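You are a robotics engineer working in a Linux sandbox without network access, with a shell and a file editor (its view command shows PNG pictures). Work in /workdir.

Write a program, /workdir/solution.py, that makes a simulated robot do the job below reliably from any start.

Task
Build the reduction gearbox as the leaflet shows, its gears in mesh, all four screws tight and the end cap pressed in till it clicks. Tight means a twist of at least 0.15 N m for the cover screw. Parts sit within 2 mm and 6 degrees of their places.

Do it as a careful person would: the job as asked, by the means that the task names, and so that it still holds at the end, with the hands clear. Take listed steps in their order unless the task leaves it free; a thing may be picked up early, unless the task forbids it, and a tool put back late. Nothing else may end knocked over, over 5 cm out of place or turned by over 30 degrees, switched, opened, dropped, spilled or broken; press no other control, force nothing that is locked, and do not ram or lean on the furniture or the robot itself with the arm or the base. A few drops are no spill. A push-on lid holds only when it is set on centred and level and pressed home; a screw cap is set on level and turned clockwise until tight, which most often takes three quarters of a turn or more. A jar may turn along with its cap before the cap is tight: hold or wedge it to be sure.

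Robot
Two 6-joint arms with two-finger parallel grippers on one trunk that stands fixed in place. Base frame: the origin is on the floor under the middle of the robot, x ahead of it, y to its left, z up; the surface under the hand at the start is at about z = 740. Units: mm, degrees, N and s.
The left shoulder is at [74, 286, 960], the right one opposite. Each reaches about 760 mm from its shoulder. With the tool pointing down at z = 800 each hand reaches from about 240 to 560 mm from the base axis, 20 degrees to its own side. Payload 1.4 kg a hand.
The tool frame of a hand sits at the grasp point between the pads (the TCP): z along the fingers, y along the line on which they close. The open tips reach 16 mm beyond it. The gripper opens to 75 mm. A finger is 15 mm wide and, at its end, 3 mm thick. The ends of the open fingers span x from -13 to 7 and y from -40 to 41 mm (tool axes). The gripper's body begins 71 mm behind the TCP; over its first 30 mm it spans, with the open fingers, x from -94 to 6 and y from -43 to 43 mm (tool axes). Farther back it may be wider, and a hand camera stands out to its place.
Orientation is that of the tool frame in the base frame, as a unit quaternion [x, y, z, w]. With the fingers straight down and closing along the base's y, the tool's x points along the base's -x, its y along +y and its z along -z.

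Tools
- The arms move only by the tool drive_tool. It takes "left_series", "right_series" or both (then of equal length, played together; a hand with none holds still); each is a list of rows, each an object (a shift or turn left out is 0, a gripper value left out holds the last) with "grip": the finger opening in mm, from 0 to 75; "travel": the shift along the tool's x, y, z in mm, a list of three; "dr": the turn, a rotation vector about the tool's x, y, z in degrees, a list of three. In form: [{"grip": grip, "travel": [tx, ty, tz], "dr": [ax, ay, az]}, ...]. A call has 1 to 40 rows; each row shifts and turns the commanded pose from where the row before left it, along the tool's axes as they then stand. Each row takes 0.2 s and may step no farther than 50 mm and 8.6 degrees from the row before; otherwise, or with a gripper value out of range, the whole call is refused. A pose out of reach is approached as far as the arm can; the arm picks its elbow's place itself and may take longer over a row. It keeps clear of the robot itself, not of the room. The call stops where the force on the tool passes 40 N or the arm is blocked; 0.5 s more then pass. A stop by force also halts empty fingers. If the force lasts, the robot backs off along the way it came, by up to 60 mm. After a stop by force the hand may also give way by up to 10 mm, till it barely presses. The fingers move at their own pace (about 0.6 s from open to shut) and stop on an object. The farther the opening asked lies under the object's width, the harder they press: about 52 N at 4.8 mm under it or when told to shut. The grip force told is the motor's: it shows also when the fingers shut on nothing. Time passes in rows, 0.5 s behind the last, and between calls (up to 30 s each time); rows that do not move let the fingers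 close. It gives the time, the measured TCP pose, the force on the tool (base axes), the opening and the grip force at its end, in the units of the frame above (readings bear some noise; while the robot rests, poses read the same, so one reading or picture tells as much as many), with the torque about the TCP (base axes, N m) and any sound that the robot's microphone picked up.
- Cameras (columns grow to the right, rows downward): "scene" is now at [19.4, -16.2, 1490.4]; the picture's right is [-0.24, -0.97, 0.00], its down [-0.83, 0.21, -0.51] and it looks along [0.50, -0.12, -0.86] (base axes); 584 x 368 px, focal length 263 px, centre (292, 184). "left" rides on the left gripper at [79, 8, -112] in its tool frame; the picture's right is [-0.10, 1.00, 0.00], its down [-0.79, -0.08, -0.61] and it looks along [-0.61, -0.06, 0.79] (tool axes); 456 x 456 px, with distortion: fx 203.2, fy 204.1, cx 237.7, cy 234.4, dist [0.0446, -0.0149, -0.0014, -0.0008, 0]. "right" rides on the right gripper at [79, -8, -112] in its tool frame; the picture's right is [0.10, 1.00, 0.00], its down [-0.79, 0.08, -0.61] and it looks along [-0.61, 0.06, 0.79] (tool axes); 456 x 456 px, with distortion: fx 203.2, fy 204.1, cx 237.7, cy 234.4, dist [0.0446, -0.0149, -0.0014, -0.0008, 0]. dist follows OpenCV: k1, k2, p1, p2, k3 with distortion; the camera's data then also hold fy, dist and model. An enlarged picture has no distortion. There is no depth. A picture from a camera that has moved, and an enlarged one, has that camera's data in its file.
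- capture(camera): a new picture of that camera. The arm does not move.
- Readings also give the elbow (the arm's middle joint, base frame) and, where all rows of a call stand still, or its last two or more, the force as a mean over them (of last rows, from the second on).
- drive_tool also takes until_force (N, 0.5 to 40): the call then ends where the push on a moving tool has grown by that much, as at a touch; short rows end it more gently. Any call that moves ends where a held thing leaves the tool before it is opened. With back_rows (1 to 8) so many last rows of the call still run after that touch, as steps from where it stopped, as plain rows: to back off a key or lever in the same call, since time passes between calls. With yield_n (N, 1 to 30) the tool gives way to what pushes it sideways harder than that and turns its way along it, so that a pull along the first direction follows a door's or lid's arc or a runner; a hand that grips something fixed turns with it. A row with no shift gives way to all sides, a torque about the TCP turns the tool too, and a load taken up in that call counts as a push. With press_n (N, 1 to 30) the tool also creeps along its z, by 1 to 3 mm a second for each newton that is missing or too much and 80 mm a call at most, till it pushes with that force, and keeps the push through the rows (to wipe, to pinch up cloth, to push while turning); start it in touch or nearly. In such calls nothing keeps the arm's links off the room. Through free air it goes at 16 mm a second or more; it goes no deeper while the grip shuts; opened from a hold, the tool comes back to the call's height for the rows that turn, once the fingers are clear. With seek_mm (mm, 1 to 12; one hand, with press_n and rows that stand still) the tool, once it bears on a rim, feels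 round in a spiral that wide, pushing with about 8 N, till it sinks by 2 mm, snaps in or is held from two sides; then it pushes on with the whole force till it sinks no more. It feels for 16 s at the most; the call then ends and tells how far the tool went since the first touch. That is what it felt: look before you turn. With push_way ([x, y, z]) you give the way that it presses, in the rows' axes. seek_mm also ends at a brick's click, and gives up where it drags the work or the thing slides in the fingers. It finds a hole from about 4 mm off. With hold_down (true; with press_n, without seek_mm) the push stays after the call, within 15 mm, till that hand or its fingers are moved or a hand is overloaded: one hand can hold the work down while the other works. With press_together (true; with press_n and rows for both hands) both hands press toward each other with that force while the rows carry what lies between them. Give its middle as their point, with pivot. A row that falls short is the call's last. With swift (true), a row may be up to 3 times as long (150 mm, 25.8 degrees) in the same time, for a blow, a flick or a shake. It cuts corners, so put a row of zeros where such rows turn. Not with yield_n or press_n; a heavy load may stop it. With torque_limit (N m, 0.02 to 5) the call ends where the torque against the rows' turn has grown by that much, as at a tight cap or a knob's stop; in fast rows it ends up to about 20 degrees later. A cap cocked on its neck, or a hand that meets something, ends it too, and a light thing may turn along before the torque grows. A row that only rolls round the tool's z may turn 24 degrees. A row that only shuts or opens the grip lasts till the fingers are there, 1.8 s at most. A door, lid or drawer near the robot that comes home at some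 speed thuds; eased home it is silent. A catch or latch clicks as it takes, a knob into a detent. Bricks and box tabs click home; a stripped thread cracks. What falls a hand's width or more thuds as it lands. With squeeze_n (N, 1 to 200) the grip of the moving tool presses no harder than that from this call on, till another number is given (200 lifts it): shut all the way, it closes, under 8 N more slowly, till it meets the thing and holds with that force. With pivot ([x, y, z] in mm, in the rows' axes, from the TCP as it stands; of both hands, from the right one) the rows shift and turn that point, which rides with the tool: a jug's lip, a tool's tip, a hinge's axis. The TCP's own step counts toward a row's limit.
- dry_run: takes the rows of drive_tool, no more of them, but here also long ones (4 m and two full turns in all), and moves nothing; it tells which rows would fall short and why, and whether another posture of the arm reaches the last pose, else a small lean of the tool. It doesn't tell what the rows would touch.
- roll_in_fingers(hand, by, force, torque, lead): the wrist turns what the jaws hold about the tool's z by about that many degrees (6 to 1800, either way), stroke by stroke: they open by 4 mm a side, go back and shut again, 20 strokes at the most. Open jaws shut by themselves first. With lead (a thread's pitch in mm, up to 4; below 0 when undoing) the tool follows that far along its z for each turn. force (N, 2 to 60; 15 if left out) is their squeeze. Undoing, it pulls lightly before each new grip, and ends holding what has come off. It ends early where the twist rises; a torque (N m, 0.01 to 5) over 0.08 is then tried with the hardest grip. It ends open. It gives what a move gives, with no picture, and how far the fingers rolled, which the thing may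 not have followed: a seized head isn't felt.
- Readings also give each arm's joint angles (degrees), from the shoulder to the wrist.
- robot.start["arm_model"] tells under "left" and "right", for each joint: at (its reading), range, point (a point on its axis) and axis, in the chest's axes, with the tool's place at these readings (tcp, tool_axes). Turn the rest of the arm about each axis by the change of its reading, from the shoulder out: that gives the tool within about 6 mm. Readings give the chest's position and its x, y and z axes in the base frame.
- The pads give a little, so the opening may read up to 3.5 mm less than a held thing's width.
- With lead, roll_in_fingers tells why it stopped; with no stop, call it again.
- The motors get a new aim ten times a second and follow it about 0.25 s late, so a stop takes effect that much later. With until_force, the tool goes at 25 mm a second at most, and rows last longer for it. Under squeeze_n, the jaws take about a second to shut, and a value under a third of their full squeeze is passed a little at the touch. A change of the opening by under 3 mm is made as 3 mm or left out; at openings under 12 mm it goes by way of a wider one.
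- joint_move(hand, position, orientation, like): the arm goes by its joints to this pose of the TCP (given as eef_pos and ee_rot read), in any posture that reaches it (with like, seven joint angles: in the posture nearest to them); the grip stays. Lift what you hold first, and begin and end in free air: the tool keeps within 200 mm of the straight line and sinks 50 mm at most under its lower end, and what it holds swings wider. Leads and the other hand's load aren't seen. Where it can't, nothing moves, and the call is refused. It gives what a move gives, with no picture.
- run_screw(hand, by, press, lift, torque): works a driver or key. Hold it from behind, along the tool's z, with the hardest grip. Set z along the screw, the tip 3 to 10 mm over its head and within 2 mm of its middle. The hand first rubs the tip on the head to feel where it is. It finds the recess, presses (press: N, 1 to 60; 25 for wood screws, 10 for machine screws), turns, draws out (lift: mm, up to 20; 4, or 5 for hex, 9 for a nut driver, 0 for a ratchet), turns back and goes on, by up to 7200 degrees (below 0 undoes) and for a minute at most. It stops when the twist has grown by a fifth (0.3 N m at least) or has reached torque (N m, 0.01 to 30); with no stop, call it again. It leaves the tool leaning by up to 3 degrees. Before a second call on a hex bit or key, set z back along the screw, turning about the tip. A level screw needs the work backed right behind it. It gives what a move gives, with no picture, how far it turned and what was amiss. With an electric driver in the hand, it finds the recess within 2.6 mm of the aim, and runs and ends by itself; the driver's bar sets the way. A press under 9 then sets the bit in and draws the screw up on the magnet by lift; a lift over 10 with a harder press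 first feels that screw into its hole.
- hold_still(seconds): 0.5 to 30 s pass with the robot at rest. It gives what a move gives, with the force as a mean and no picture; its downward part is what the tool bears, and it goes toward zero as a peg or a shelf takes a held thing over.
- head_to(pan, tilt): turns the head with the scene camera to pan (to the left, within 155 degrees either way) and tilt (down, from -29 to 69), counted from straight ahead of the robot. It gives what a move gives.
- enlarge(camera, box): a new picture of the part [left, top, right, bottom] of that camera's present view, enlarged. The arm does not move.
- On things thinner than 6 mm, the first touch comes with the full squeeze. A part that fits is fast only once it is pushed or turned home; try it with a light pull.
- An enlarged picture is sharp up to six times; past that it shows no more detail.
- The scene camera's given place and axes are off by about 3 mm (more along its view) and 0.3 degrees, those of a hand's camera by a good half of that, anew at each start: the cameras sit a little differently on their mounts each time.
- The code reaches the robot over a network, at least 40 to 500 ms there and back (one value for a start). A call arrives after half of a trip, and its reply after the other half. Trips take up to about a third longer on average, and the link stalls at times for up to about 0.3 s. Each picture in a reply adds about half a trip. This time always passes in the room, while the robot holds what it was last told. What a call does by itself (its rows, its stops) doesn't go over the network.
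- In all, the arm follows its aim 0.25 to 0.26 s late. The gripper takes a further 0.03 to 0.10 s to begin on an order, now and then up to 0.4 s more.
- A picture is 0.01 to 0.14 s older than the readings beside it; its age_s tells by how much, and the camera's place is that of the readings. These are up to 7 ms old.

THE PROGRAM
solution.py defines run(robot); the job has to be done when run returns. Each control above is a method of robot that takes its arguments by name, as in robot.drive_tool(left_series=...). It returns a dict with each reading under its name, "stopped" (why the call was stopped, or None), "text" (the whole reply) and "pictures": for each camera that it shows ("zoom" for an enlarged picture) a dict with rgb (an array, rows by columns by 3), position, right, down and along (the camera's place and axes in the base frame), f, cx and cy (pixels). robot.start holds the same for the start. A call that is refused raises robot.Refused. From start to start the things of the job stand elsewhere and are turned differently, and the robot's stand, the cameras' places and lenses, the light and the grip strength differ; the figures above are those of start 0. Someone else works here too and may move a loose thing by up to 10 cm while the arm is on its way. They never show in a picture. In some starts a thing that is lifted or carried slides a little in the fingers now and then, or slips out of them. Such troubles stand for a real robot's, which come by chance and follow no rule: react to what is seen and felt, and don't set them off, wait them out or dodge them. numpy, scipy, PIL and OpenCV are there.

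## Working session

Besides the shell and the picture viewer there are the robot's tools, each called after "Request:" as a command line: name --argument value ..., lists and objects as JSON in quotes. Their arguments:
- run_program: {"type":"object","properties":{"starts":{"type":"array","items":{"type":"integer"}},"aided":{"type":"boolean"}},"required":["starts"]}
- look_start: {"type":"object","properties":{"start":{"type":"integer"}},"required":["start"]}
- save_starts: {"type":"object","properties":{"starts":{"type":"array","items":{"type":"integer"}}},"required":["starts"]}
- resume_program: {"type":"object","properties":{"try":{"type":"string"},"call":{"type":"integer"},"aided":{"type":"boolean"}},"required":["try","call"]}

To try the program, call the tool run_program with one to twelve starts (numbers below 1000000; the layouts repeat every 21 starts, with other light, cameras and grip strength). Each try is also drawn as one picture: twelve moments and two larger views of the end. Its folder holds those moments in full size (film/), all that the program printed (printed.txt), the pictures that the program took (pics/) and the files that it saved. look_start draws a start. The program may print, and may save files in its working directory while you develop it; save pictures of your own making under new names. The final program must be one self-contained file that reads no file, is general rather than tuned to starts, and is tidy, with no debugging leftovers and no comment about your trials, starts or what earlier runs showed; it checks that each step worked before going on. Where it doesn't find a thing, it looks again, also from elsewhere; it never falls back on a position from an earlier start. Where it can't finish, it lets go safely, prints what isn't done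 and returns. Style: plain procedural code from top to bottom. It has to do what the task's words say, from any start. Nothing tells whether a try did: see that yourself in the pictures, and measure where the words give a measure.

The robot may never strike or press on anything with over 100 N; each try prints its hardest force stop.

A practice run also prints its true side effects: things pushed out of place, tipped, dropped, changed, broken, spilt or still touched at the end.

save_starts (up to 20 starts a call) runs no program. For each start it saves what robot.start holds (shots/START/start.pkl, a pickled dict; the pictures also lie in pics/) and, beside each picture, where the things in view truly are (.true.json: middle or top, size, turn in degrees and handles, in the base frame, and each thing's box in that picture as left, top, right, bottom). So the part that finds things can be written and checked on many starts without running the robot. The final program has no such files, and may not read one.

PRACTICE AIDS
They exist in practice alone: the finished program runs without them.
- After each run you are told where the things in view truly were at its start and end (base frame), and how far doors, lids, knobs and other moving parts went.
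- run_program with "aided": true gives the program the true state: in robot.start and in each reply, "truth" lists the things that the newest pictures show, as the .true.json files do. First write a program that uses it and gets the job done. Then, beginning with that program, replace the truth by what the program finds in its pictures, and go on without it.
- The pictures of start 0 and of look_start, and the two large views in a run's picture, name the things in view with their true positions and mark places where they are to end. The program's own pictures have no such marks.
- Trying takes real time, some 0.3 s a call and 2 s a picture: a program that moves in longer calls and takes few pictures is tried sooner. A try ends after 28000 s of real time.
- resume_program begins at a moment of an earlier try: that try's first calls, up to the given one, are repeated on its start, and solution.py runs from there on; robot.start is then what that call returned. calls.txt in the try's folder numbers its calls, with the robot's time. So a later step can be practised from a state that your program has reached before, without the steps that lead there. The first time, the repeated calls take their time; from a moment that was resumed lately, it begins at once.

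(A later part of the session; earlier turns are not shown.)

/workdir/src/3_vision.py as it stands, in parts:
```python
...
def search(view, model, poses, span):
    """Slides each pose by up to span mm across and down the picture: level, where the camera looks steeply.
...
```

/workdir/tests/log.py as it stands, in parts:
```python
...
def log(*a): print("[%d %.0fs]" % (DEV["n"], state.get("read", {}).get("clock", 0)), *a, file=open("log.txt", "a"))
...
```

```bash
cd /workdir && python lg.py 042_129 2 | head -120; cat src/2_shapes.py
```

```text
##### 042_129
[48 103s] STEP 2 bearing
  [70 129s] TROUBLE the bearing has missed its seat <f
  [77 136s] plan bearing [471. -62. 749.] lean 21 left cost inf final w 28 gap 6 tilts 2 0 0.4s
  [77 136s] TROUBLE the bearing can't be grasped where it lies <fetch,f
  [83 136s] plan bearing [471. -62. 749.] lean 21 left cost inf final w 28 gap 6 tilts 2 0 0.2s
  [83 136s] TROUBLE the bearing can't be grasped where it lies <fetch,f
  [89 136s] plan bearing [471. -62. 749.] lean 21 left cost inf final w 28 gap 6 tilts 2 0 0.4s
  [89 136s] TROUBLE the bearing can't be grasped where it lies <fetch,f
  [95 136s] plan bearing [471. -62. 749.] lean 21 left cost inf final w 28 gap 6 tilts 2 0 0.4s
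  [95 136s] TROUBLE the bearing can't be grasped where it lies <fetch,f
  [101 136s] plan bearing [471. -62. 749.] lean 21 left cost inf final w 28 gap 6 tilts 2 0 0.2s
  [101 136s] TROUBLE the bearing can't be grasped where it lies <fetch,f
  [107 136s] plan bearing [471. -62. 749.] lean 21 left cost inf final w 28 gap 6 tilts 2 0 0.4s
  [107 136s] TROUBLE the bearing can't be grasped where it lies <fetch,f
  [113 136s] plan bearing [471. -62. 749.] lean 21 left cost inf final w 28 gap 6 tilts 2 0 0.4s
  [113 136s] TROUBLE the bearing can't be grasped where it lies <fetch,f
  [119 136s] plan bearing [471. -62. 749.] lean 21 left cost inf final w 28 gap 6 tilts 2 0 0.3s
  [119 136s] TROUBLE the bearing can't be grasped where it lies <fetch,f
  [119 136s] END built 1 troubles 9


# ---------------------------------------------------------------- shapes of the parts
# A block is (x, y, half length, half width, corner radius, bottom, top). A rim is the outline of a
# block at one height, with +1 where its inside is the brighter side, -1 the darker, 0 either.
# The two rims of a CHAMFER are easily mixed up, so in sharp views they count only where they hide what is behind.

CHAMFER = 2
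COUNTS = {"bearing": 6, "output": 1, "cluster": 1, "pinion": 1, "cover": 1, "screw": 4, "cap": 1}
SHAFTS = ("output", "cluster", "pinion")
FLANGE, POCKET_FLOOR = 49.0, 6.6
POCKETS = (-45, 0, 45)
SCREW_HOLES = [(x, y) for x in (-80, 80) for y in (-35, 35)]
DOWELS = [(30, 42.5), (-30, -42.5)]


def disc(radius, bottom, top, x=0, y=0):
    return x, y, radius, radius, radius, bottom, top


def ring(radius, height, polarity=0, x=0, y=0):
    return x, y, radius, radius, radius, height, polarity


def outline(x, y, half_x, half_y, radius, height, step):
    """Points and counter-clockwise tangents round a rectangle with round corners."""
    points, normals = [], []
    for k, signs in enumerate(((1, 1), (-1, 1), (-1, -1), (1, -1))):
        corner = np.multiply(signs, [half_x - radius, half_y - radius])
        count = max(4, int(1.57 * radius / step))
        angles = (k + (np.arange(count) + 0.5) / count) * np.pi / 2
        normals.append(np.c_[np.cos(angles), np.sin(angles)])
        points.append(corner + radius * normals[-1])
        out = np.array([np.cos((k + 1) * np.pi / 2), np.sin((k + 1) * np.pi / 2)])
        along = np.arange(step / 2, 2 * abs(corner[k % 2]), step)
        normals.append(np.tile(out, (len(along), 1)))
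        points.append(corner + radius * out + np.outer(along, [-out[1], out[0]]))
    points, normals = np.vstack(points) + [x, y], np.vstack(normals)
    level = np.zeros(len(points))
    return np.c_[points, level + height], np.c_[-normals[:, 1], normals[:, 0], level]


def shape(blocks, rims, rods=(), hollows=(), step=1.0, dark=False):
    """An outline model. Rods show their two sides; of a dark thing only the silhouette counts."""
    lines = [outline(*rim[:6], step) for rim in rims]
    return {"blocks": blocks, "hollows": hollows, "rods": rods, "dark": dark,
            "points": np.vstack([points for points, _ in lines]),
            "tangents": np.vstack([tangents for _, tangents in lines]),
            "polarity": np.concatenate([[rim[6]] * len(line[0]) for rim, line in zip(rims, lines)])}


def shaft_shape(length, gears):
    """A shaft with gears, each given as (root radius, bottom, top) from the lowest up."""
    root, _, top = gears[-1]
    blocks = [disc(4.5, 0, length), disc(5.82, 1.4, length - 1.4), disc(8.55, 8, 45.5)]
    blocks += [disc(*gear) for gear in gears] + [disc(r + 4.4, low + 1.5, high - 2) for r, low, high in gears]
    rims = [ring(4.5, length), ring(5.82, length - 1.4), ring(8.55, 45.5), ring(root, top), ring(8.55, 8), ring(4.5, 0)]
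    model = shape(blocks, rims, [(5.82, 48.5, length - 2), (8.55, top + 1, 45), (8.55, 8.5, gears[0][1])])
    model["silhouette"] = shape(blocks, [ring(block[2], height) for block in blocks for height in block[5:]],
                                [block[4:] for block in blocks], dark=True)
    return model


SHAPES = {
    "housing": shape(
        [(0, 0, 94, 48, 13, 0, FLANGE)] + [disc(2.95, 0, 56.7, *at) for at in DOWELS],
        [(0, 0, 94, 48, 13.2, FLANGE, 1), (0, 0, 82, 37, 34.4, FLANGE, -1)]
        + [ring(3.3, FLANGE, -1, *at) for at in SCREW_HOLES]
        + [ring(*size, x) for x in POCKETS for size in ((15.2, 13.5, -1), (14.1, POCKET_FLOOR, 1))],
        hollows=[(0, 0, 82, 37, 34.4, 13.5, 60)] + [disc(14.12, POCKET_FLOOR, 20, x) for x in POCKETS], step=2.0),
    "cover": shape(
        [(0, 0, 93.7, 47.8, 12.7, 0, 6.75), (0, 0, 92.7, 46.8, 12, 0, 7.9), (0, 0, 66, 21, 21, 0, 16.4),
         (0, 0, 64.6, 19.6, 19.6, 0, 18)],
        [(0, 0, *size, CHAMFER) for size in ((93.75, 47.8, 12.7, 0.35), (93.75, 47.8, 12.7, 6.75), (92.7, 46.8, 12, 7.9),
                                             (66, 21, 21, 16.4), (64.6, 19.6, 19.6, 18))]
        + [ring(4.11, 7.9, -1, *at) for at in SCREW_HOLES] + [ring(2.97, 7.9, 0, *at) for at in DOWELS]
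        + [ring(*size, CHAMFER, x) for x in POCKETS for size in ((14.12, 16.8), (15.2, 18))],
        hollows=[disc(14.12, 6, 30, x) for x in POCKETS] + [disc(15.2, 16.8, 30, x) for x in POCKETS]
        + [disc(9.2, -5, 30, x) for x in POCKETS] + [disc(4.1, -5, 30, *at) for at in SCREW_HOLES], step=1.5),
    "bearing": shape([disc(14, 1, 6.9), disc(13, 0, 8)], [ring(8.42, 8), ring(11.74, 8)], step=0.7),
    "cap": shape([disc(14, 0, 4), disc(17, 3.9, 10.8), disc(15.8, 4, 12)],
                 [ring(17, 10.8), ring(17, 3.9), ring(15.8, 12)], [(17, 4, 10.8)], dark=True),
    "screw": shape([disc(3.0, 0, 16), disc(3.8, 0.9, 16), disc(6.5, 16, 23.5), disc(6.0, 16, 24)],
                   [ring(3.0, 0), ring(3.8, 0.9), ring(6.5, 16), ring(6.5, 23.5), ring(6.0, 24)],
                   [(3.8, 1, 16), (6.5, 16, 23.5)], step=0.7, dark=True),
    "output": shaft_shape(80, [(26.5, 8.5, 21.1)]),
    "cluster": shaft_shape(55.5, [(13.05, 8.5, 21.1), (26.5, 24, 36.7)]),
    "pinion": shaft_shape(80, [(13.05, 24, 37)]),
}

# One finger's outline as the hand camera sees it, with y counted from the finger's inner face.
FINGER_EDGE = np.array([[6.28, 14.79, -30.04], [5.89, 7.59, -12.08], [5.66, 2.7, 16.15],
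                        [4.99, 0.1, 15.39], [-6.12, -0.11, 14.41], [-28.46, 0.47, -11.46]])
# Its cross sections: z, x of the back, x of the front, thickness.
FINGER_CUTS = np.array([[-58, -94, 7, 25], [-43, -70, 7, 20], [-30, -49, 7, 15], [-12, -30, 6.5, 7.6],
                        [1, -19, 6.5, 5.4], [16, -6, 6, 2.7]])


def block_distance(points, block):
    x, y, half_x, half_y, radius, bottom, top = block
    u, v = abs(points[..., 0] - x) - half_x + radius, abs(points[..., 1] - y) - half_y + radius
    flat = np.hypot(np.maximum(u, 0), np.maximum(v, 0)) + np.minimum(np.maximum(u, v), 0) - radius
    return np.maximum(flat, np.maximum(bottom - points[..., 2], points[..., 2] - top))


def distance(model, points):
    """Signed distance of points, given in the model's own frame, from its body."""
    if "parts" in model:
        return np.min([distance(part, apply(inv(seat), points)) for part, seat in model["parts"]], 0)
    gap = np.min([block_distance(points, block) for block in model["blocks"]], 0)
    for hollow in model["hollows"]:
        gap = np.maximum(gap, -block_distance(points, hollow))
    return gap


def gearbox_shape():
    """The outline model of the gearbox as far as it is built, in the housing's frame."""
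    parts = [("housing", np.eye(4))] + state["built"]
    shown = ("cover" if "cover" in dict(parts) else "housing", "bearing")
    edged = [(SHAPES[kind], seat) for kind, seat in parts if kind in shown]
    return {"parts": [(SHAPES[kind], seat) for kind, seat in parts], "dark": False,
            "points": np.vstack([apply(seat, model["points"]) for model, seat in edged]),
            "tangents": np.vstack([model["tangents"] @ seat[:3, :3].T for model, seat in edged]),
            "polarity": np.concatenate([model["polarity"] for model, _ in edged])}


def block_points(block, step):
    return np.vstack([outline(*block[:5], height, step)[0] for height in block[5:]])


def finger_points(width, side):
    """Points on the two faces of one finger, in the tool frame."""
    z = np.r_[-58:-10:8, -10:15:4, 16]
    back, front, thick = (np.interp(z, FINGER_CUTS[:, 0], FINGER_CUTS[:, k]) for k in (1, 2, 3))
    return np.vstack([np.c_[back + share * (front - back), side * (width / 2 + y), z]
                      for share in np.linspace(0, 1, 7) for y in (0 * z, thick)])


def both_fingers(width):
    return np.vstack([finger_points(width, 1), finger_points(width, -1)])


def body_blocks(hand):
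    """The gripper's body, the wrist and the hand camera, in the tool frame."""
    return [(-44, 0, 51, 44, 5, -100, -58), (-44, 0, 36, 29, 5, -100, -58), (-44, 0, 21, 14, 5, -100, -58),
            disc(32, -170, -100, -44), (85, 8 * SIDE[hand], 15, 15, 2, -132, -102), (35, 0, 45, 8, 2, -126, -112)]


def body_points(hand):
    return np.vstack([block_points(block, 14) for block in body_blocks(hand)])
```

```bash
cd /workdir && awk '/STEP 2/,/TROUBLE/' runs/042_start129/log.txt | cut -c1-200; sed -n 60,72p runs/042_start129/calls.txt | cut -c1-400
```

```text
[48 103s] ==== STEP 2 bearing
[48 103s]  plan bearing [602. -16. 740.] lean 0 right cost 1.89 final w 28 gap 6 tilts 35 35 0.2s
[48 103s]  PICK bearing right
[50 108s]    look r bearing q 0.99 [ 1.6  1.6  1.   0.1 -0.1 -0. ]
[52 110s]    look r bearing q 0.98 [ 1.3 -2.  -0.2  0.1  0.1 -0. ]
[54 113s]   picked 26.6 60.0 [ 0.4  0.   1.4 -0.1 -0.4  0.1]
[56 116s]    look r bearing q 0.84 [ 0.8  0.3  0.2 -0.  -0.   0. ]
[57 116s]    look r gearbox q 0.89 [ 0.  -1.   0.7 -0.4 -0.2 -0.1]
[58 116s]    look r gearbox q 0.86 [ 0.2 -0.1  0.8 -0.3 -0.2 -0.1]
[58 116s]   aligned 62 [ 1.64  1.29 59.31] lean 0.7
[59 116s]    look r gearbox q 0.87 [ 0.1 -0.3  0.8 -0.3 -0.2  0. ]
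[61 120s]    look r gearbox q 0.68 [-0.7 -1.1  0.  -0.3 -0.4  0.7]
[63 122s]    look r gearbox q 0.65 [-0.5 -1.2  0.2 -0.2 -0.5 -0. ]
[65 124s]    look r gearbox q 0.68 [ 0.7 -0.   0.2 -0.4 -0.3 -0.3]
[65 124s]   aligned 10 [ 0.06 -0.23  9.8 ] lean 0.2
[66 126s]   sink 4.5 ok [2.42 1.75 5.87] lean 0.5 [-0.8, 0.0, 2.5]
[66 126s]   let go 26.6
[69 129s]    look r gearbox q 0.90 [ 1.8  0.9  1.1 -0.4 -0.2 -0.5]
[70 129s]    look r bearing q 0.67 [ 0.   2.7 -3.7 20.  -1.7  0. ]
[70 129s]   INSPECT bearing [ 3.96 -3.81  9.  ] lean 21.0
[70 129s] TROUBLE the bearing has missed its seat < ['require', 'install', 'f', 'persist', 'run', 'run']
60 120.0 s drive_tool
61 120.3 s enlarge
62 121.8 s drive_tool
63 122.1 s enlarge
64 123.7 s drive_tool
65 123.9 s enlarge
66 125.7 s drive_tool
67 127.1 s drive_tool
68 129.0 s drive_tool
69 129.2 s enlarge
70 130.0 s enlarge
71 136.2 s drive_tool
72 136.4 s enlarge
```

```bash
cd /workdir && grep -h -A1 "aligned 10" runs/042_*/log.txt | grep -E "sink 4.5" | cut -c1-120; echo; grep -h -E "sink (9|8|1.5|-1) " runs/042_*/log.txt | awk '{print $4}' | sort | uniq -c
```

```text
[109 255s]   sink 4.5 ok [0.99 0.53 6.39] lean 0.1 [-2.5, 2.1, 0.4]
[131 279s]   sink 4.5 ok [ 0.33 -0.02  6.18] lean 0.2 [2.0, -1.7, 3.8]
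[154 314s]   sink 4.5 ok [0.03 0.33 4.98] lean 0.3 [0.5, 0.9, 1.0]
[96 230s]   sink 4.5 ok [-0.32 -0.1   4.54] lean 0.2 [-0.6, 1.1, 0.9]
[118 256s]   sink 4.5 ok [0.68 0.53 6.45] lean 0.4 [0.2, -0.8, 0.9]
[140 282s]   sink 4.5 ok [ 0.58 -0.79  6.34] lean 0.2 [-0.4, 0.3, 0.4]
[44 100s]   sink 4.5 ok [0.98 0.63 5.78] lean 0.3 [-0.9, -0.3, 1.4]
[66 126s]   sink 4.5 ok [2.42 1.75 5.87] lean 0.5 [-0.8, 0.0, 2.5]
[117 239s]   sink 4.5 ok [-0.68 -0.64  4.58] lean 0.1 [-1.5, -0.8, 0.1]
[141 267s]   sink 4.5 ok [0.33 0.17 6.66] lean 0.3 [-0.2, 0.4, 1.2]
[165 292s]   sink 4.5 ok [ 0.62 -0.2   6.43] lean 0.2 [-0.6, 0.2, 1.2]
[87 183s]   sink 4.5 ok [ 0.18 -0.26  5.38] lean 0.1 [1.0, 0.3, 2.4]
[137 265s]   sink 4.5 ok [0.46 0.73 6.33] lean 0.4 [-2.5, -2.4, 0.0]
[162 300s]   sink 4.5 ok [0.42 0.55 6.02] lean 0.2 [-2.5, 2.0, 0.9]
[133 289s]   sink 4.5 ok [ 1.05 -0.01  6.23] lean 0.4 [-0.6, -0.8, 1.6]
[158 326s]   sink 4.5 ok [0.17 0.54 5.71] lean 0.0 [-0.4, -0.3, 0.5]
[187 366s]   sink 4.5 ok [0.44 0.55 6.58] lean 0.2 [-0.2, 0.0, -0.3]
[115 223s]   sink 4.5 ok [-1.    1.47  6.23] lean 0.1 [2.4, 1.8, 5.1]
[139 246s]   sink 4.5 ok [-0.19  0.3   4.77] lean 0.1 [-2.2, -0.7, 1.1]
[166 281s]   sink 4.5 ok [-0.72 -0.11  6.39] lean 0.3 [-1.8, 2.1, 0.9]
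[112 240s]   sink 4.5 ok [-0.92 -0.18  5.19] lean 0.3 [-2.0, 2.5, 0.4]
[140 269s]   sink 4.5 ok [-0.74  0.34  4.59] lean 0.3 [-2.5, 1.7, 0.0]
[168 301s]   sink 4.5 ok [-1.18 -0.45  5.68] lean 0.0 [2.2, -0.2, 0.1]
[49 120s]   sink 4.5 ok [0.33 0.1  4.6 ] lean 0.2 [0.1, 0.5, 1.5]
[73 148s]   sink 4.5 ok [ 0.17 -0.71  6.31] lean 0.1 [-0.1, 0.2, 0.9]
[97 177s]   sink 4.5 ok [-0.21  0.24  5.66] lean 0.2 [-0.6, 1.4, 0.4]
[101 243s]   sink 4.5 ok [0.43 0.44 5.52] lean 0.3 [-1.7, 1.0, 1.5]
[132 302s]   sink 4.5 ok [0.98 0.04 5.39] lean 0.3 [3.9, 2.5, -0.3]
[164 351s]   sink 4.5 ok [ 0.58 -0.4   6.41] lean 0.1 [-2.0, 2.5, -0.1]
[57 130s]   sink 4.5 ok [-0.87  0.13  5.14] lean 0.5 [-1.6, 2.8, 0.1]
[85 168s]   sink 4.5 ok [-0.65 -0.3   4.21] lean 0.4 [-3.0, 4.5, -0.4]
[103 196s]   sink 4.5 ok [-0.28 -0.1   6.22] lean 0.3 [0.9, -0.8, 5.0]
[44 98s]   sink 4.5 ok [0.19 0.94 5.23] lean 0.2 [-2.3, -1.6, 2.4]
[68 121s]   sink 4.5 ok [0.69 0.91 4.92] lean 0.2 [0.3, 0.0, 1.4]
[95 154s]   sink 4.5 ok [-0.27  0.27  6.27] lean 0.3 [0.7, 0.1, 2.3]

     47 -1
      9 1.5
     74 8
     27 9
```

```bash
cd /workdir && python - <<'E'
import re,glob,numpy as np,collections
d=collections.defaultdict(list)
for f in glob.glob('runs/04[0-2]_*/log.txt')+glob.glob('runs/034_*/log.txt'):
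    step=None
    for l in open(f):
        m=re.search(r'STEP (\d+) ?(\w*)',l)
        if m: step=(m.group(2), 'floor' if int(m.group(1))<4 else '')
        m=re.search(r'sink (\S+) (ok|BLOCKED) \[([^\]]*)\]',l)
        if m:
            v=np.array(m.group(3).split(),float); d[step+(m.group(1),)].append((np.hypot(*v[:2]),v[2]-float(m.group(1)),m.group(2)=='ok'))
for k,v in sorted(d.items()):
    v=np.array(v); print(k,len(v),'lat',np.percentile(v[:,0],[50,90,100]).round(1),'dz',np.percentile(v[:,1],[10,50,90,100]).round(1),'blocked',int((v[:,2]==0).sum()))
E
grep -h "INSPECT bearing" runs/042_*/log.txt runs/034_*/log.txt | awk '{print}' | sed 's/.*INSPECT//' | awk '{ if ($NF>4) print }'
```

```text
('bearing', '', '17') 38 lat [0.7 1.5 2. ] dz [-0.6  0.1  1.4  2.4] blocked 0
('bearing', '', '27') 38 lat [0.7 1.4 1.7] dz [-1.   0.8  2.   2.3] blocked 0
('bearing', '', '9') 58 lat [0.6 1.1 1.4] dz [-0.5  0.7  1.6  2.1] blocked 0
('bearing', 'floor', '4.5') 71 lat [0.7 1.2 3.8] dz [0.1 1.2 2.  3. ] blocked 0
('cap', '', '1.5') 17 lat [1.2 1.5 2. ] dz [-0.   0.5  1.1  1.4] blocked 0
('cap', '', '4') 17 lat [0.8 1.3 1.4] dz [-0.7  0.5  1.4  1.7] blocked 0
('cluster', '', '-1') 26 lat [ 1.   4.  11.2] dz [ 0.7  1.2 14.8 15.9] blocked 5
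('cluster', '', '3') 26 lat [0.9 5.3 9. ] dz [-0.6  0.7  3.9  4.1] blocked 0
('cluster', '', '8') 26 lat [1.2 2.  2.6] dz [-0.   1.   2.   2.6] blocked 0
('cover', '', '-1') 20 lat [1.2 2.4 3.2] dz [1.4 2.6 3.7 4. ] blocked 0
('cover', '', '4') 21 lat [1.1 1.8 2.1] dz [-0.2  1.2  2.6 12.3] blocked 1
('output', '', '-1') 24 lat [0.7 1.1 3. ] dz [ 0.2  0.9  1.9 16.2] blocked 1
('output', '', '3') 25 lat [0.8 1.4 2.3] dz [-0.8  0.2  1.3 16.4] blocked 1
('output', '', '8') 25 lat [1.  1.4 2.8] dz [-0.8  0.9  2.2  2.4] blocked 0
('pinion', '', '-1') 28 lat [1.1 4.6 5.3] dz [ 0.3  0.8 14.7 16. ] blocked 7
('pinion', '', '3') 30 lat [1.2 3.4 7.5] dz [-0.6  1.   3.2 12.4] blocked 2
('pinion', '', '8') 30 lat [1.2 4.  4.9] dz [0.2 1.8 2.4 2.8] blocked 0
('screw', '', '12') 70 lat [0.7 1.2 3. ] dz [-0.7  0.7  1.8  2.4] blocked 0
('screw', '', '8') 70 lat [0.6 1.1 2.4] dz [-0.6  0.4  1.6  2.4] blocked 0
 bearing [-0.84 -0.08 58.83] lean 10.0
 bearing [45.3  -0.48 63.43] lean 4.1
 bearing [ 3.96 -3.81  9.  ] lean 21.0
 bearing [-45.02   0.68  63.22] lean 4.7
 bearing [-0.21  0.49 58.27] lean 8.1
 bearing [-44.73   3.4   11.84] lean 22.4
 bearing [ 1.08 -0.33 56.92] lean 12.2
 bearing [-45.6   -0.07  63.04] lean 4.2
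 bearing [ 0.33 -0.45 58.04] lean 9.2
 bearing [-0.41  0.61 61.81] lean 18.6
 bearing [-0.36 -0.14 57.2 ] lean 5.9
 bearing [-0.66  0.26 58.32] lean 7.8
 bearing [-0.41 -1.14 61.82] lean 14.0
 bearing [-0.99 -1.56 58.52] lean 20.2
 bearing [-45.4   -0.14  63.56] lean 4.9
 bearing [ 0.03  1.34 61.91] lean 17.4
 bearing [45.37 -0.26 63.74] lean 4.4
 bearing [-45.82   0.38  63.87] lean 4.3
 bearing [-0.3   0.39 61.38] lean 12.1
 bearing [45.26  0.34 63.36] lean 5.3
 bearing [ 0.09 -0.46 56.71] lean 10.7
 bearing [-45.83   0.46  63.84] lean 4.5
 bearing [-0.85  0.05 60.99] lean 11.7
 bearing [ 0.37 -0.53 56.33] lean 10.1
```

```bash
cd /workdir && f=$(grep -l "44.73   3.4" runs/0[34]*/log.txt); echo $f; grep -B12 -A32 "44.73   3.4" $f | cut -c1-190; cat tests/drill.py; cat ed.py
```

```text
runs/042_start133/log.txt
[77 174s]    look r gearbox q 0.80 [-1.4 -0.6 -0.1 -0.3  0.2 -0.2]
[77 174s]   aligned 62 [-1.52  0.97 59.64] lean 0.4
[78 174s]    look r gearbox q 0.81 [-0.2 -0.2 -0.2 -0.2  0.3 -0.1]
[80 176s]    look r gearbox q 0.73 [ 0.2  1.8 -0.6  0.3  0.7 -0.8]
[82 178s]    look r gearbox q 0.67 [ 1.3  0.3 -0.5  0.2  0.1  1.1]
[84 180s]    look r gearbox q 0.71 [-0.8 -0.1 -0.3  0.2  0.6 -1.1]
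[86 181s]    look r gearbox q 0.71 [0.9 1.5 0.  0.5 0.7 0.1]
[86 181s]   aligned 10 [1.8  0.3  9.51] lean 0.5
[87 183s]   sink 4.5 ok [ 0.18 -0.26  5.38] lean 0.1 [1.0, 0.3, 2.4]
[87 183s]   let go 26.7
[90 186s]    look r gearbox q 0.86 [-3.2 -2.9  0.  -0.3  0.1  1.1]
[91 186s]    look r bearing q 0.90 [-3.4  0.1 -0.7 -3.9 21.7  0. ]
[91 186s]   INSPECT bearing [-44.73   3.4   11.84] lean 22.4
[93 190s]    look r gearbox q 0.86 [ 0.3  0.4 -1.  -0.2 -0.7  0.1]
[95 191s]    look r gearbox q 0.84 [ 0.8  0.  -0.5 -0.2 -0.8  0.1]
[97 193s]    look r gearbox q 0.75 [ 0.9 -0.  -0.3 -0.3 -0.2 -0.1]
[98 195s]    strain [-0. -0. -2.  0.  0.  0.] at [ 477.3 -116.6  783.5] aim-here [  0.7  -0.1 -12.6] -0.2 F [0.2, 0.0, 1.0] open 0.0
[99 197s]    strain [-0. -0. -7.  0.  0.  0.] at [ 477.  -117.1  770.4] aim-here [1.  0.4 0.4] -0.1 F [-4.2, -2.2, 2.8] open 0.0
[100 198s]    strain [ -0.  -0. -12.   0.   0.   0.] at [ 476.3 -117.7  769.2] aim-here [1.7 1.  1.7] -0.1 F [-1.6, -1.8, 10.1] open 0.0
[104 203s]    look r gearbox q 0.86 [ 0.7 -0.4 -0.3 -0.2 -0.6  0.2]
[105 203s]    look r bearing q 1.00 [-1.5 -0.3 -1.3 -0.5 -0.1 -0. ]
[105 203s]   INSPECT bearing [-45.42   0.54   7.34] lean 0.5
[105 203s] ==== STEP 2 bearing
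[105 203s]  plan bearing [339. -88. 740.] lean 0 left cost inf final w 28 gap 6 tilts 0 0 0.3s
[105 203s]  plan bearing [512. 101. 740.] lean 0 left cost 1.08 final w 28 gap 6 tilts 28 28 0.3s
[105 203s]  PICK bearing left
[108 217s]    look l bearing q 0.03 None
[108 217s] TROUBLE the bearing isn't where it was < ['require', 'locate', 'pick', 'fetch', 'install', 'f']
[115 223s]  SURVEY 14s yaw 105.1 hou[474 -71] cov[ 555 -380] bea[483 143] bea[464 264] bea[324 232] bea[321  57] bea[339 -88] clu[ 359 -101] out[415  80] cap[ 660 -186] pin[597 196] scr[ 461
[115 223s]  plan bearing [339. -88. 740.] lean 0 left cost inf final w 28 gap 6 tilts 0 0 0.4s
[115 223s]  plan bearing [321.  57. 740.] lean 0 right cost 0.40 final w 28 gap 6 tilts 20 20 0.2s
[115 223s]  PICK bearing right
[117 246s]    look r bearing q 0.97 [-0.3  3.1  2.   0.2 -0.1  0. ]
[119 248s]    look r bearing q 0.86 [-1.6  0.9 -0.4  0.   0.2  0. ]
[121 249s]    look r bearing q 0.86 [-0.  -0.2  0.5  0.1  0.2 -0. ]
[123 251s]   picked 26.4 53.3 [-0.6  0.   0.9  0.  -0.1 -0.1]
[125 254s]    look r bearing q 0.69 [ 0.1  0.   0.   0.2 -0.5  0. ]
[126 254s]    look r gearbox q 0.85 [-1.1 -0.7  0.1 -0.3 -0.2 -0.2]
[127 254s]    look r gearbox q 0.84 [ 0.3 -0.2  0.1 -0.3 -0.3  0. ]
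[127 254s]   aligned 62 [ 0.27 -0.07 61.06] lean 0.7
[128 254s]    look r gearbox q 0.84 [ 0.3 -0.3  0.1 -0.3 -0.3  0. ]
[130 259s]    look r gearbox q 0.88 [ 2.1  0.6  0.2 -0.2 -0.1  0.1]
[132 260s]    look r gearbox q 0.89 [-0.4 -0.5  0.2 -0.3 -0.2  0.1]
[134 262s]    look r gearbox q 0.89 [ 1.2 -0.   0.5 -0.4 -0.1  0. ]
[136 264s]    look r gearbox q 0.90 [ 0.  -0.6  0.5 -0.4 -0.  -0.1]

def drill(kind, place):
    near = [t for t in loose(kind) if norm(middle_of(kind, t["pose"])[:2] - place) < 150 or len(loose(kind)) == 1]
    require(near, "none")
    thing = min(near, key=lambda t: norm(middle_of(kind, t["pose"])[:2] - place))
    seat = {'bearing': (0, 0, 11), 'output': (45, 0, 7), 'cluster': (0, 0, 7), 'pinion': (-45, 0, 7), 'screw': (80, 35, 49), 'cap': (0, 0, 66)}[kind]
    plan = fetch([thing], [state["housing"]["pose"] @ frame(seat)])
    travel(plan["hand"], raised(plan["target"] @ state["held"][plan["hand"]][1], 70)); look_in_hand(plan["hand"])
    put_away(plan["hand"])
DRILLS = {(682, -65): [("output", (761, 91)), ("bearing", (782, 262)), ("screw", (533, -281))],
          (492, -133): [("pinion", (742, 232)), ("screw", (464, -381)), ("screw", (736, -247)), ("bearing", (701, 112))],
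          (469, -63): [("screw", (376, -424)), ("screw", (591, -544))],
          (431, -288): [("screw", (327, -358)), ("screw", (369, -418)), ("screw", (650, -456))]}
def run(robot):
    wake(robot)
    tiles = head_tiles(); survey(tiles)
    key = min(DRILLS, key=lambda k: norm(state["housing"]["pose"][:2, 3] - k))
    if persist(prepare): return
    for d in DRILLS[key]: log("RESULT", persist(drill, *d))
    for hand in SIDE: park(hand)
run = guarded(run)
"sub(file, old, new): exact single replacement in src/"
import glob
def sub(n,old,new):
    f=glob.glob('/workdir/src/%s_*.py'%n)[0] if isinstance(n,int) else n
    s=open(f).read();assert s.count(old)==1,(f,s.count(old),old[:60]);open(f,'w').write(s.replace(old,new))
def between(n,a,b,new):
    f=glob.glob('/workdir/src/%s_*.py'%n)[0] if isinstance(n,int) else n
    s=open(f).read();assert s.count(a)==1,(f,s.count(a),a);i=s.index(a);j=s.index(b,i+1) if b else len(s);open(f,'w').write(s[:i]+new+s[j:])
```

```bash
cd /workdir && cat show.py | head -40; python show.py 042_133 78 80 86 90 c4 k0.8
```

```text
"python show.py RUNDIR n1 n2 ... : overlays the best fits of these calls' pictures -> v/a.png"
from dev import *
import os
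def files(run):
    ns=[int(l.split()[0]) for l in open(run+'/calls.txt') if 'enlarge' in l];fs=sorted(glob.glob(run+'/pics/*_zoom.png'),key=lambda f:int(os.path.basename(f).split('_')[0]))
    return dict(zip(ns[::-1],fs[::-1]))
def model(m):
    if isinstance(m,list): state['built']=m;return gearbox_shape()
    return m
def overlay(run,n,k=1,F=None):
    F=F if F is not None else pickle.load(open(run+'/fits.pkl','rb'))
    f=files(run)[n]
    rgb=cv2.imread(f)[:,:,::-1].astype('f4');mine=[x for x in F if x[0]==n];best={}
    for x in mine:
        key=x[1] if isinstance(x[1],str) else 'other'
        if key not in best or x[6]>=best[key][6]-.03: best[key]=x
    if not mine: im=cv2.resize((255*(rgb[:,:,::-1]/255)**.7).astype('u1'),None,fx=k,fy=k)
    else:
        x=mine[0];view=dict(rgb=rgb,pose=x[2],f=x[3],centre=x[4],free=np.ones(rgb.shape[:2],'f4'),floor=-np.inf)
        im=draw(view,[(model(b[1]),b[5]) for b in best.values()],k)
    cv2.putText(im,'%d '%n+' '.join('%s %.2f'%(key,b[6]) for key,b in best.items()),(4,14),0,.5,(255,255,255),1,cv2.LINE_AA)
    return im
if __name__=='__main__':
    ims=[];k=1;cols=4
    for a in sys.argv[1:]:
        if a[0]=='k': k=float(a[1:])
        elif a[0]=='c': cols=int(a[1:])
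        elif '_' in a: run=glob.glob('runs/'+a.replace('_','_start'))[0]
        elif '-' in a:
            lo,hi=map(int,a.split('-'));ims+=[overlay(run,n,k) for n in range(lo,hi+1) if n in files(run)]
        else: ims.append(overlay(run,int(a),k))
    mont(ims,'v/a.png',cols,1)
```

View /workdir/v/a.png

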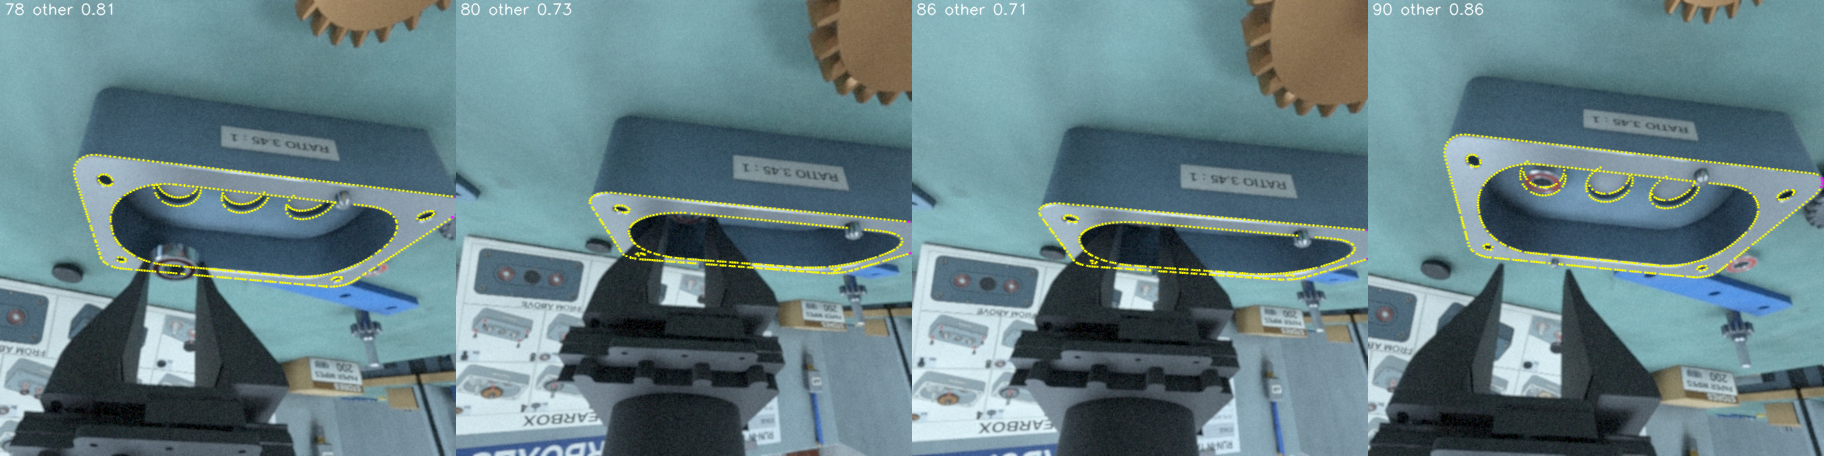

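```bash
cd /workdir && python - <<'E'
import re,glob,numpy as np,collections
rows=[]
for f in sorted(glob.glob('runs/042_*/log.txt')+glob.glob('runs/034_*/log.txt')):
    step=None;qs=[];sh=[]
    for l in open(f):
        m=re.search(r'STEP (\d+) ?(\w*)',l)
        if m: step=int(m.group(1));plans=[]
        if step not in (1,2,3): continue
        m=re.search(r'cost (\S+) final .*tilts (\S+) (\S+)',l)
        if m: plans.append((float(m.group(1)),float(m.group(3))))
        if 'PICK' in l and plans: tilt=min(plans)[1];plans=[]
        if 'aligned 62' in l: qs=[];sh=[]
        m=re.search(r'gearbox q (\S+) \[([^\]]*)\]',l)
        if m: qs.append(float(m.group(1)));sh.append(np.array(m.group(2).split(),float))
        m=re.search(r'INSPECT bearing \[([^\]]*)\] lean (\S+)',l)
        if m and len(qs)>2:
            rows.append((tilt,f[5:17],np.mean(qs[1:-1]).round(2),len(qs)-2,np.sum(sh[1:-1],0)[:2].round(1),sh[-1][:2],m.group(1),m.group(2)));qs=[]
for r in sorted(rows,key=lambda r:r[0]): print(*r)
E
```

```text
-12.0 034_start101 0.62 4 [-1.1  1. ] [-0.3  0.3] -45.41  -0.25   6.99 0.8
-12.0 034_start111 0.68 1 [-0.1  0.2] [0.2 0.3] -45.52  -0.24   7.16 1.3
-12.0 034_start115 0.68 3 [1.4 1.2] [ 0.5 -0.2] -45.46  -0.03   6.99 1.0
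0.0 034_start106 0.64 1 [-0.3 -0.2] [-0.5 -0.8] -45.87  -0.13   7.22 0.7
0.0 034_start109 0.58 2 [-1.  2.] [-1.  -0.3] -45.69  -0.23   7.48 1.0
0.0 034_start109 0.81 4 [-0.4  1.3] [-0.3 -0.6] -0.75 -0.01  7.24 0.6
0.0 034_start111 0.74 2 [-0.9 -0.7] [-0.  -0.8] -0.85  0.07  7.41 0.2
0.0 034_start113 0.9 1 [ 0.8 -0.4] [-0.9  1. ] 45.69  0.05  7.18 0.6
0.0 034_start116 0.81 4 [-0.4 -0.6] [1.1 0.9] -45.74   0.07   7.49 0.3
0.0 042_start127 0.75 2 [-1.1 -2.2] [0.6 0.8] -45.88  -0.03   7.55 0.3
0.0 042_start130 0.61 1 [-0.2  0.9] [-1.5 -0. ] -45.89  -0.02   7.21 1.0
0.0 042_start130 0.77 4 [-0.6  0.9] [-1.1 -0.2] -0.36  0.08  7.39 0.4
0.0 042_start137 0.68 3 [-0.4  1.8] [0.7 0.5] -45.87   0.27   7.29 0.4
0.0 042_start144 0.77 1 [ 0.2 -0.1] [1.4 2.4] 45.45  0.01  7.19 0.9
10.0 034_start101 0.82 4 [-2.8  2.2] [ 0.7 -1.6] 45.38  0.24  6.99 0.4
10.0 034_start114 0.85 3 [-0.9 -0.1] [-1.2  0.6] 45.73  0.32  7.34 0.1
10.0 034_start115 0.88 2 [-0.8  0.9] [-0.3 -0.6] 45.54  0.23  7.14 0.3
10.0 034_start116 0.79 2 [-1.5  1. ] [ 0.4 -1.5] 45.6  -0.13  7.48 0.2
10.0 034_start117 0.91 2 [-0.4  0.6] [ 0.1 -0.2] 45.44 -0.08  7.1  0.4
10.0 042_start129 0.82 1 [-0.6 -0.4] [1.8 0.9] -46.01   0.38   7.64 0.2
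10.0 042_start137 0.87 2 [ 0.6 -0.3] [0.5 1. ] -0.01  0.22  7.   0.4
10.0 042_start137 0.88 4 [-0.  -0.7] [-1.1 -0.2] 45.59  0.42  7.52 0.1
10.0 042_start139 0.88 4 [-2.  1.] [ 0.4 -1. ] 45.34  0.26  6.72 0.4
10.0 042_start144 0.67 4 [0.9 2.5] [1.1 0.2]  0.35 -0.17  6.71 0.1
10.0 042_start146 0.86 1 [-0.4  0.5] [ 1.4 -0.4] -45.9    0.53   7.29 0.2
20.0 034_start101 0.83 1 [-0.8 -0.6] [0.5 0.1] -0.26  0.56  6.68 0.5
20.0 034_start104 0.88 2 [-0.3 -0.1] [ 1.9 -0.1] -45.42   0.05   6.89 0.3
20.0 034_start104 0.86 2 [1.7 1.5] [ 0.6 -1.6] -0.32  0.2   6.36 0.3
20.0 034_start104 0.83 3 [-3.1  1.7] [ 0.2 -0.9] 45.27  0.55  6.74 0.5
20.0 034_start106 0.78 2 [0.6 0.9] [ 0.5 -1.2] -0.15  0.63  6.84 0.5
20.0 034_start106 0.86 4 [ 1.  -1.5] [ 0.5 -0.3] 44.41 -0.02  6.75 0.6
20.0 034_start107 0.85 4 [-0.7 -1.5] [ 0.3 -0.4] -45.26   0.95   7.09 0.5
20.0 034_start107 0.86 2 [-0.7  0. ] [-0.8  0.3] 0.05 0.9  6.89 0.6
20.0 034_start107 0.81 3 [1.1 0.1] [-0.7  0.6] 45.16 -0.05  6.13 0.3
20.0 034_start109 0.91 4 [-0.1  2.8] [-0.6  0.9] 44.49 -0.07  7.09 0.4
20.0 034_start110 0.94 4 [-3.6  1.2] [ 0.5 -0.8] 0.37 0.48 6.68 0.5
20.0 034_start110 0.93 1 [-0.1 -0.1] [ 0.9 -0.6] 44.81  0.45  6.94 0.5
20.0 034_start111 0.87 4 [-2.1  3.1] [-0.1 -1.9] 45.18  0.54  6.73 0.5
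20.0 034_start113 0.81 3 [-0.1  1.2] [-0.9  0.3] -44.46   0.03   6.77 0.5
20.0 034_start114 0.89 3 [ 1.5 -0.4] [-0.6 -0.4] -45.39   0.69   7.14 0.4
20.0 034_start114 0.91 4 [-2.9  2. ] [ 0.2 -0.7] 0.49 0.58 6.97 0.7
20.0 034_start115 0.85 4 [-0.7 -0.5] [-0.5 -0.2] 0.36 0.42 7.01 0.5
20.0 034_start116 0.85 1 [0.8 0.3] [ 0.1 -0.1] -0.21  0.43  6.65 0.3
20.0 034_start117 0.78 2 [1.1 3.2] [-2.5 -3.2] -44.84   0.3    6.99 0.3
20.0 034_start117 0.88 1 [0.  0.4] [-0.1 -1.6] 0.05 0.32 6.53 0.4
20.0 042_start126 0.88 4 [-1.9  0. ] [-0.3 -0.8] -44.34   0.24   6.52 0.3
20.0 042_start126 0.95 3 [3.3 0.7] [-0.3  0.2] 44.49  0.65  6.95 0.2
20.0 042_start127 0.8 3 [-0.2 -0.2] [ 0.5 -0.2] -0.77  0.1   6.97 0.7
20.0 042_start127 0.88 2 [-0.1 -0.5] [ 0.5 -0. ] 44.26 -0.02  6.43 0.3
20.0 042_start130 0.92 4 [1.1 1.6] [-0.6  0.3] 44.5  -0.17  6.73 0.4
20.0 042_start133 0.89 4 [ 2.9 -0.5] [-1.2 -1.1] 0.02 0.14 6.56 0.3
20.0 042_start133 0.79 3 [-0.7  1.3] [-0.6  1.3] 45.46  0.49  6.94 0.5
20.0 042_start135 0.8 4 [ 0.9 -1.2] [ 0.4 -1. ] -45.42   0.58   6.68 0.4
20.0 042_start135 0.89 4 [-1.2  0.8] [ 0.3 -1.9] 0.12 0.82 6.71 0.5
20.0 042_start135 0.92 4 [-0.5 -1.3] [ 1.2 -1. ] 44.81  0.68  7.38 0.4
20.0 042_start140 0.87 1 [0.5 0.5] [-2.  -1.1] -44.63   0.44   6.5  0.2
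20.0 042_start140 0.93 4 [ 0.3 -1.3] [-1.6 -1. ] 0.19 0.58 6.59 0.5
20.0 042_start140 0.81 4 [-1.3  0.9] [-0.7 -2. ] 45.28  0.35  6.31 0.5
20.0 042_start144 0.82 4 [0.  5.7] [0.3 1.5] -44.26  -0.12   6.45 0.6
20.0 042_start146 0.88 3 [1.7 1. ] [ 1.2 -1.8] -0.11  0.29  6.48 0.3
20.0 042_start146 0.82 4 [-3.1  2.4] [ 0.  -0.9] 45.02  0.45  6.61 0.5
28.0 034_start110 0.84 4 [-0.4  1.4] [-1.4 -0.6] -44.56   0.71   6.54 0.3
28.0 042_start126 0.97 3 [-2.3 -1. ] [-0.2 -0.9] 0.11 1.19 7.09 0.6
28.0 042_start133 0.7 4 [1.6 3.5] [-3.2 -2.9] -44.73   3.4   11.84 22.4
28.0 042_start133 0.8 2 [0.4 1. ] [ 0.7 -0.4] -45.42   0.54   7.34 0.5
28.0 042_start139 0.92 1 [-0.4  0.6] [-1.5 -0.7] -44.19   0.79   6.87 0.7
28.0 042_start139 0.97 4 [-2.1  1.5] [ 1.4 -2. ] 0.12 0.19 6.3  0.3
28.0 042_start141 0.79 4 [-1.1  3.4] [-0.3 -2.8] -44.52   0.69   6.81 0.4
28.0 042_start141 0.97 2 [0.7 0.8] [-0.2 -1.7] -0.09  0.2   6.2  0.2
28.0 042_start141 0.9 3 [-1.1  0.9] [ 0.8 -0.9] 45.48  0.7   7.12 0.5
35.0 034_start113 0.85 4 [1.4 3.6] [-1.6 -1.4]  0.51 -0.13  6.59 0.3
35.0 042_start129 0.67 3 [-0.5 -2.3] [1.8 0.9]  3.96 -3.81  9.   21.0
```

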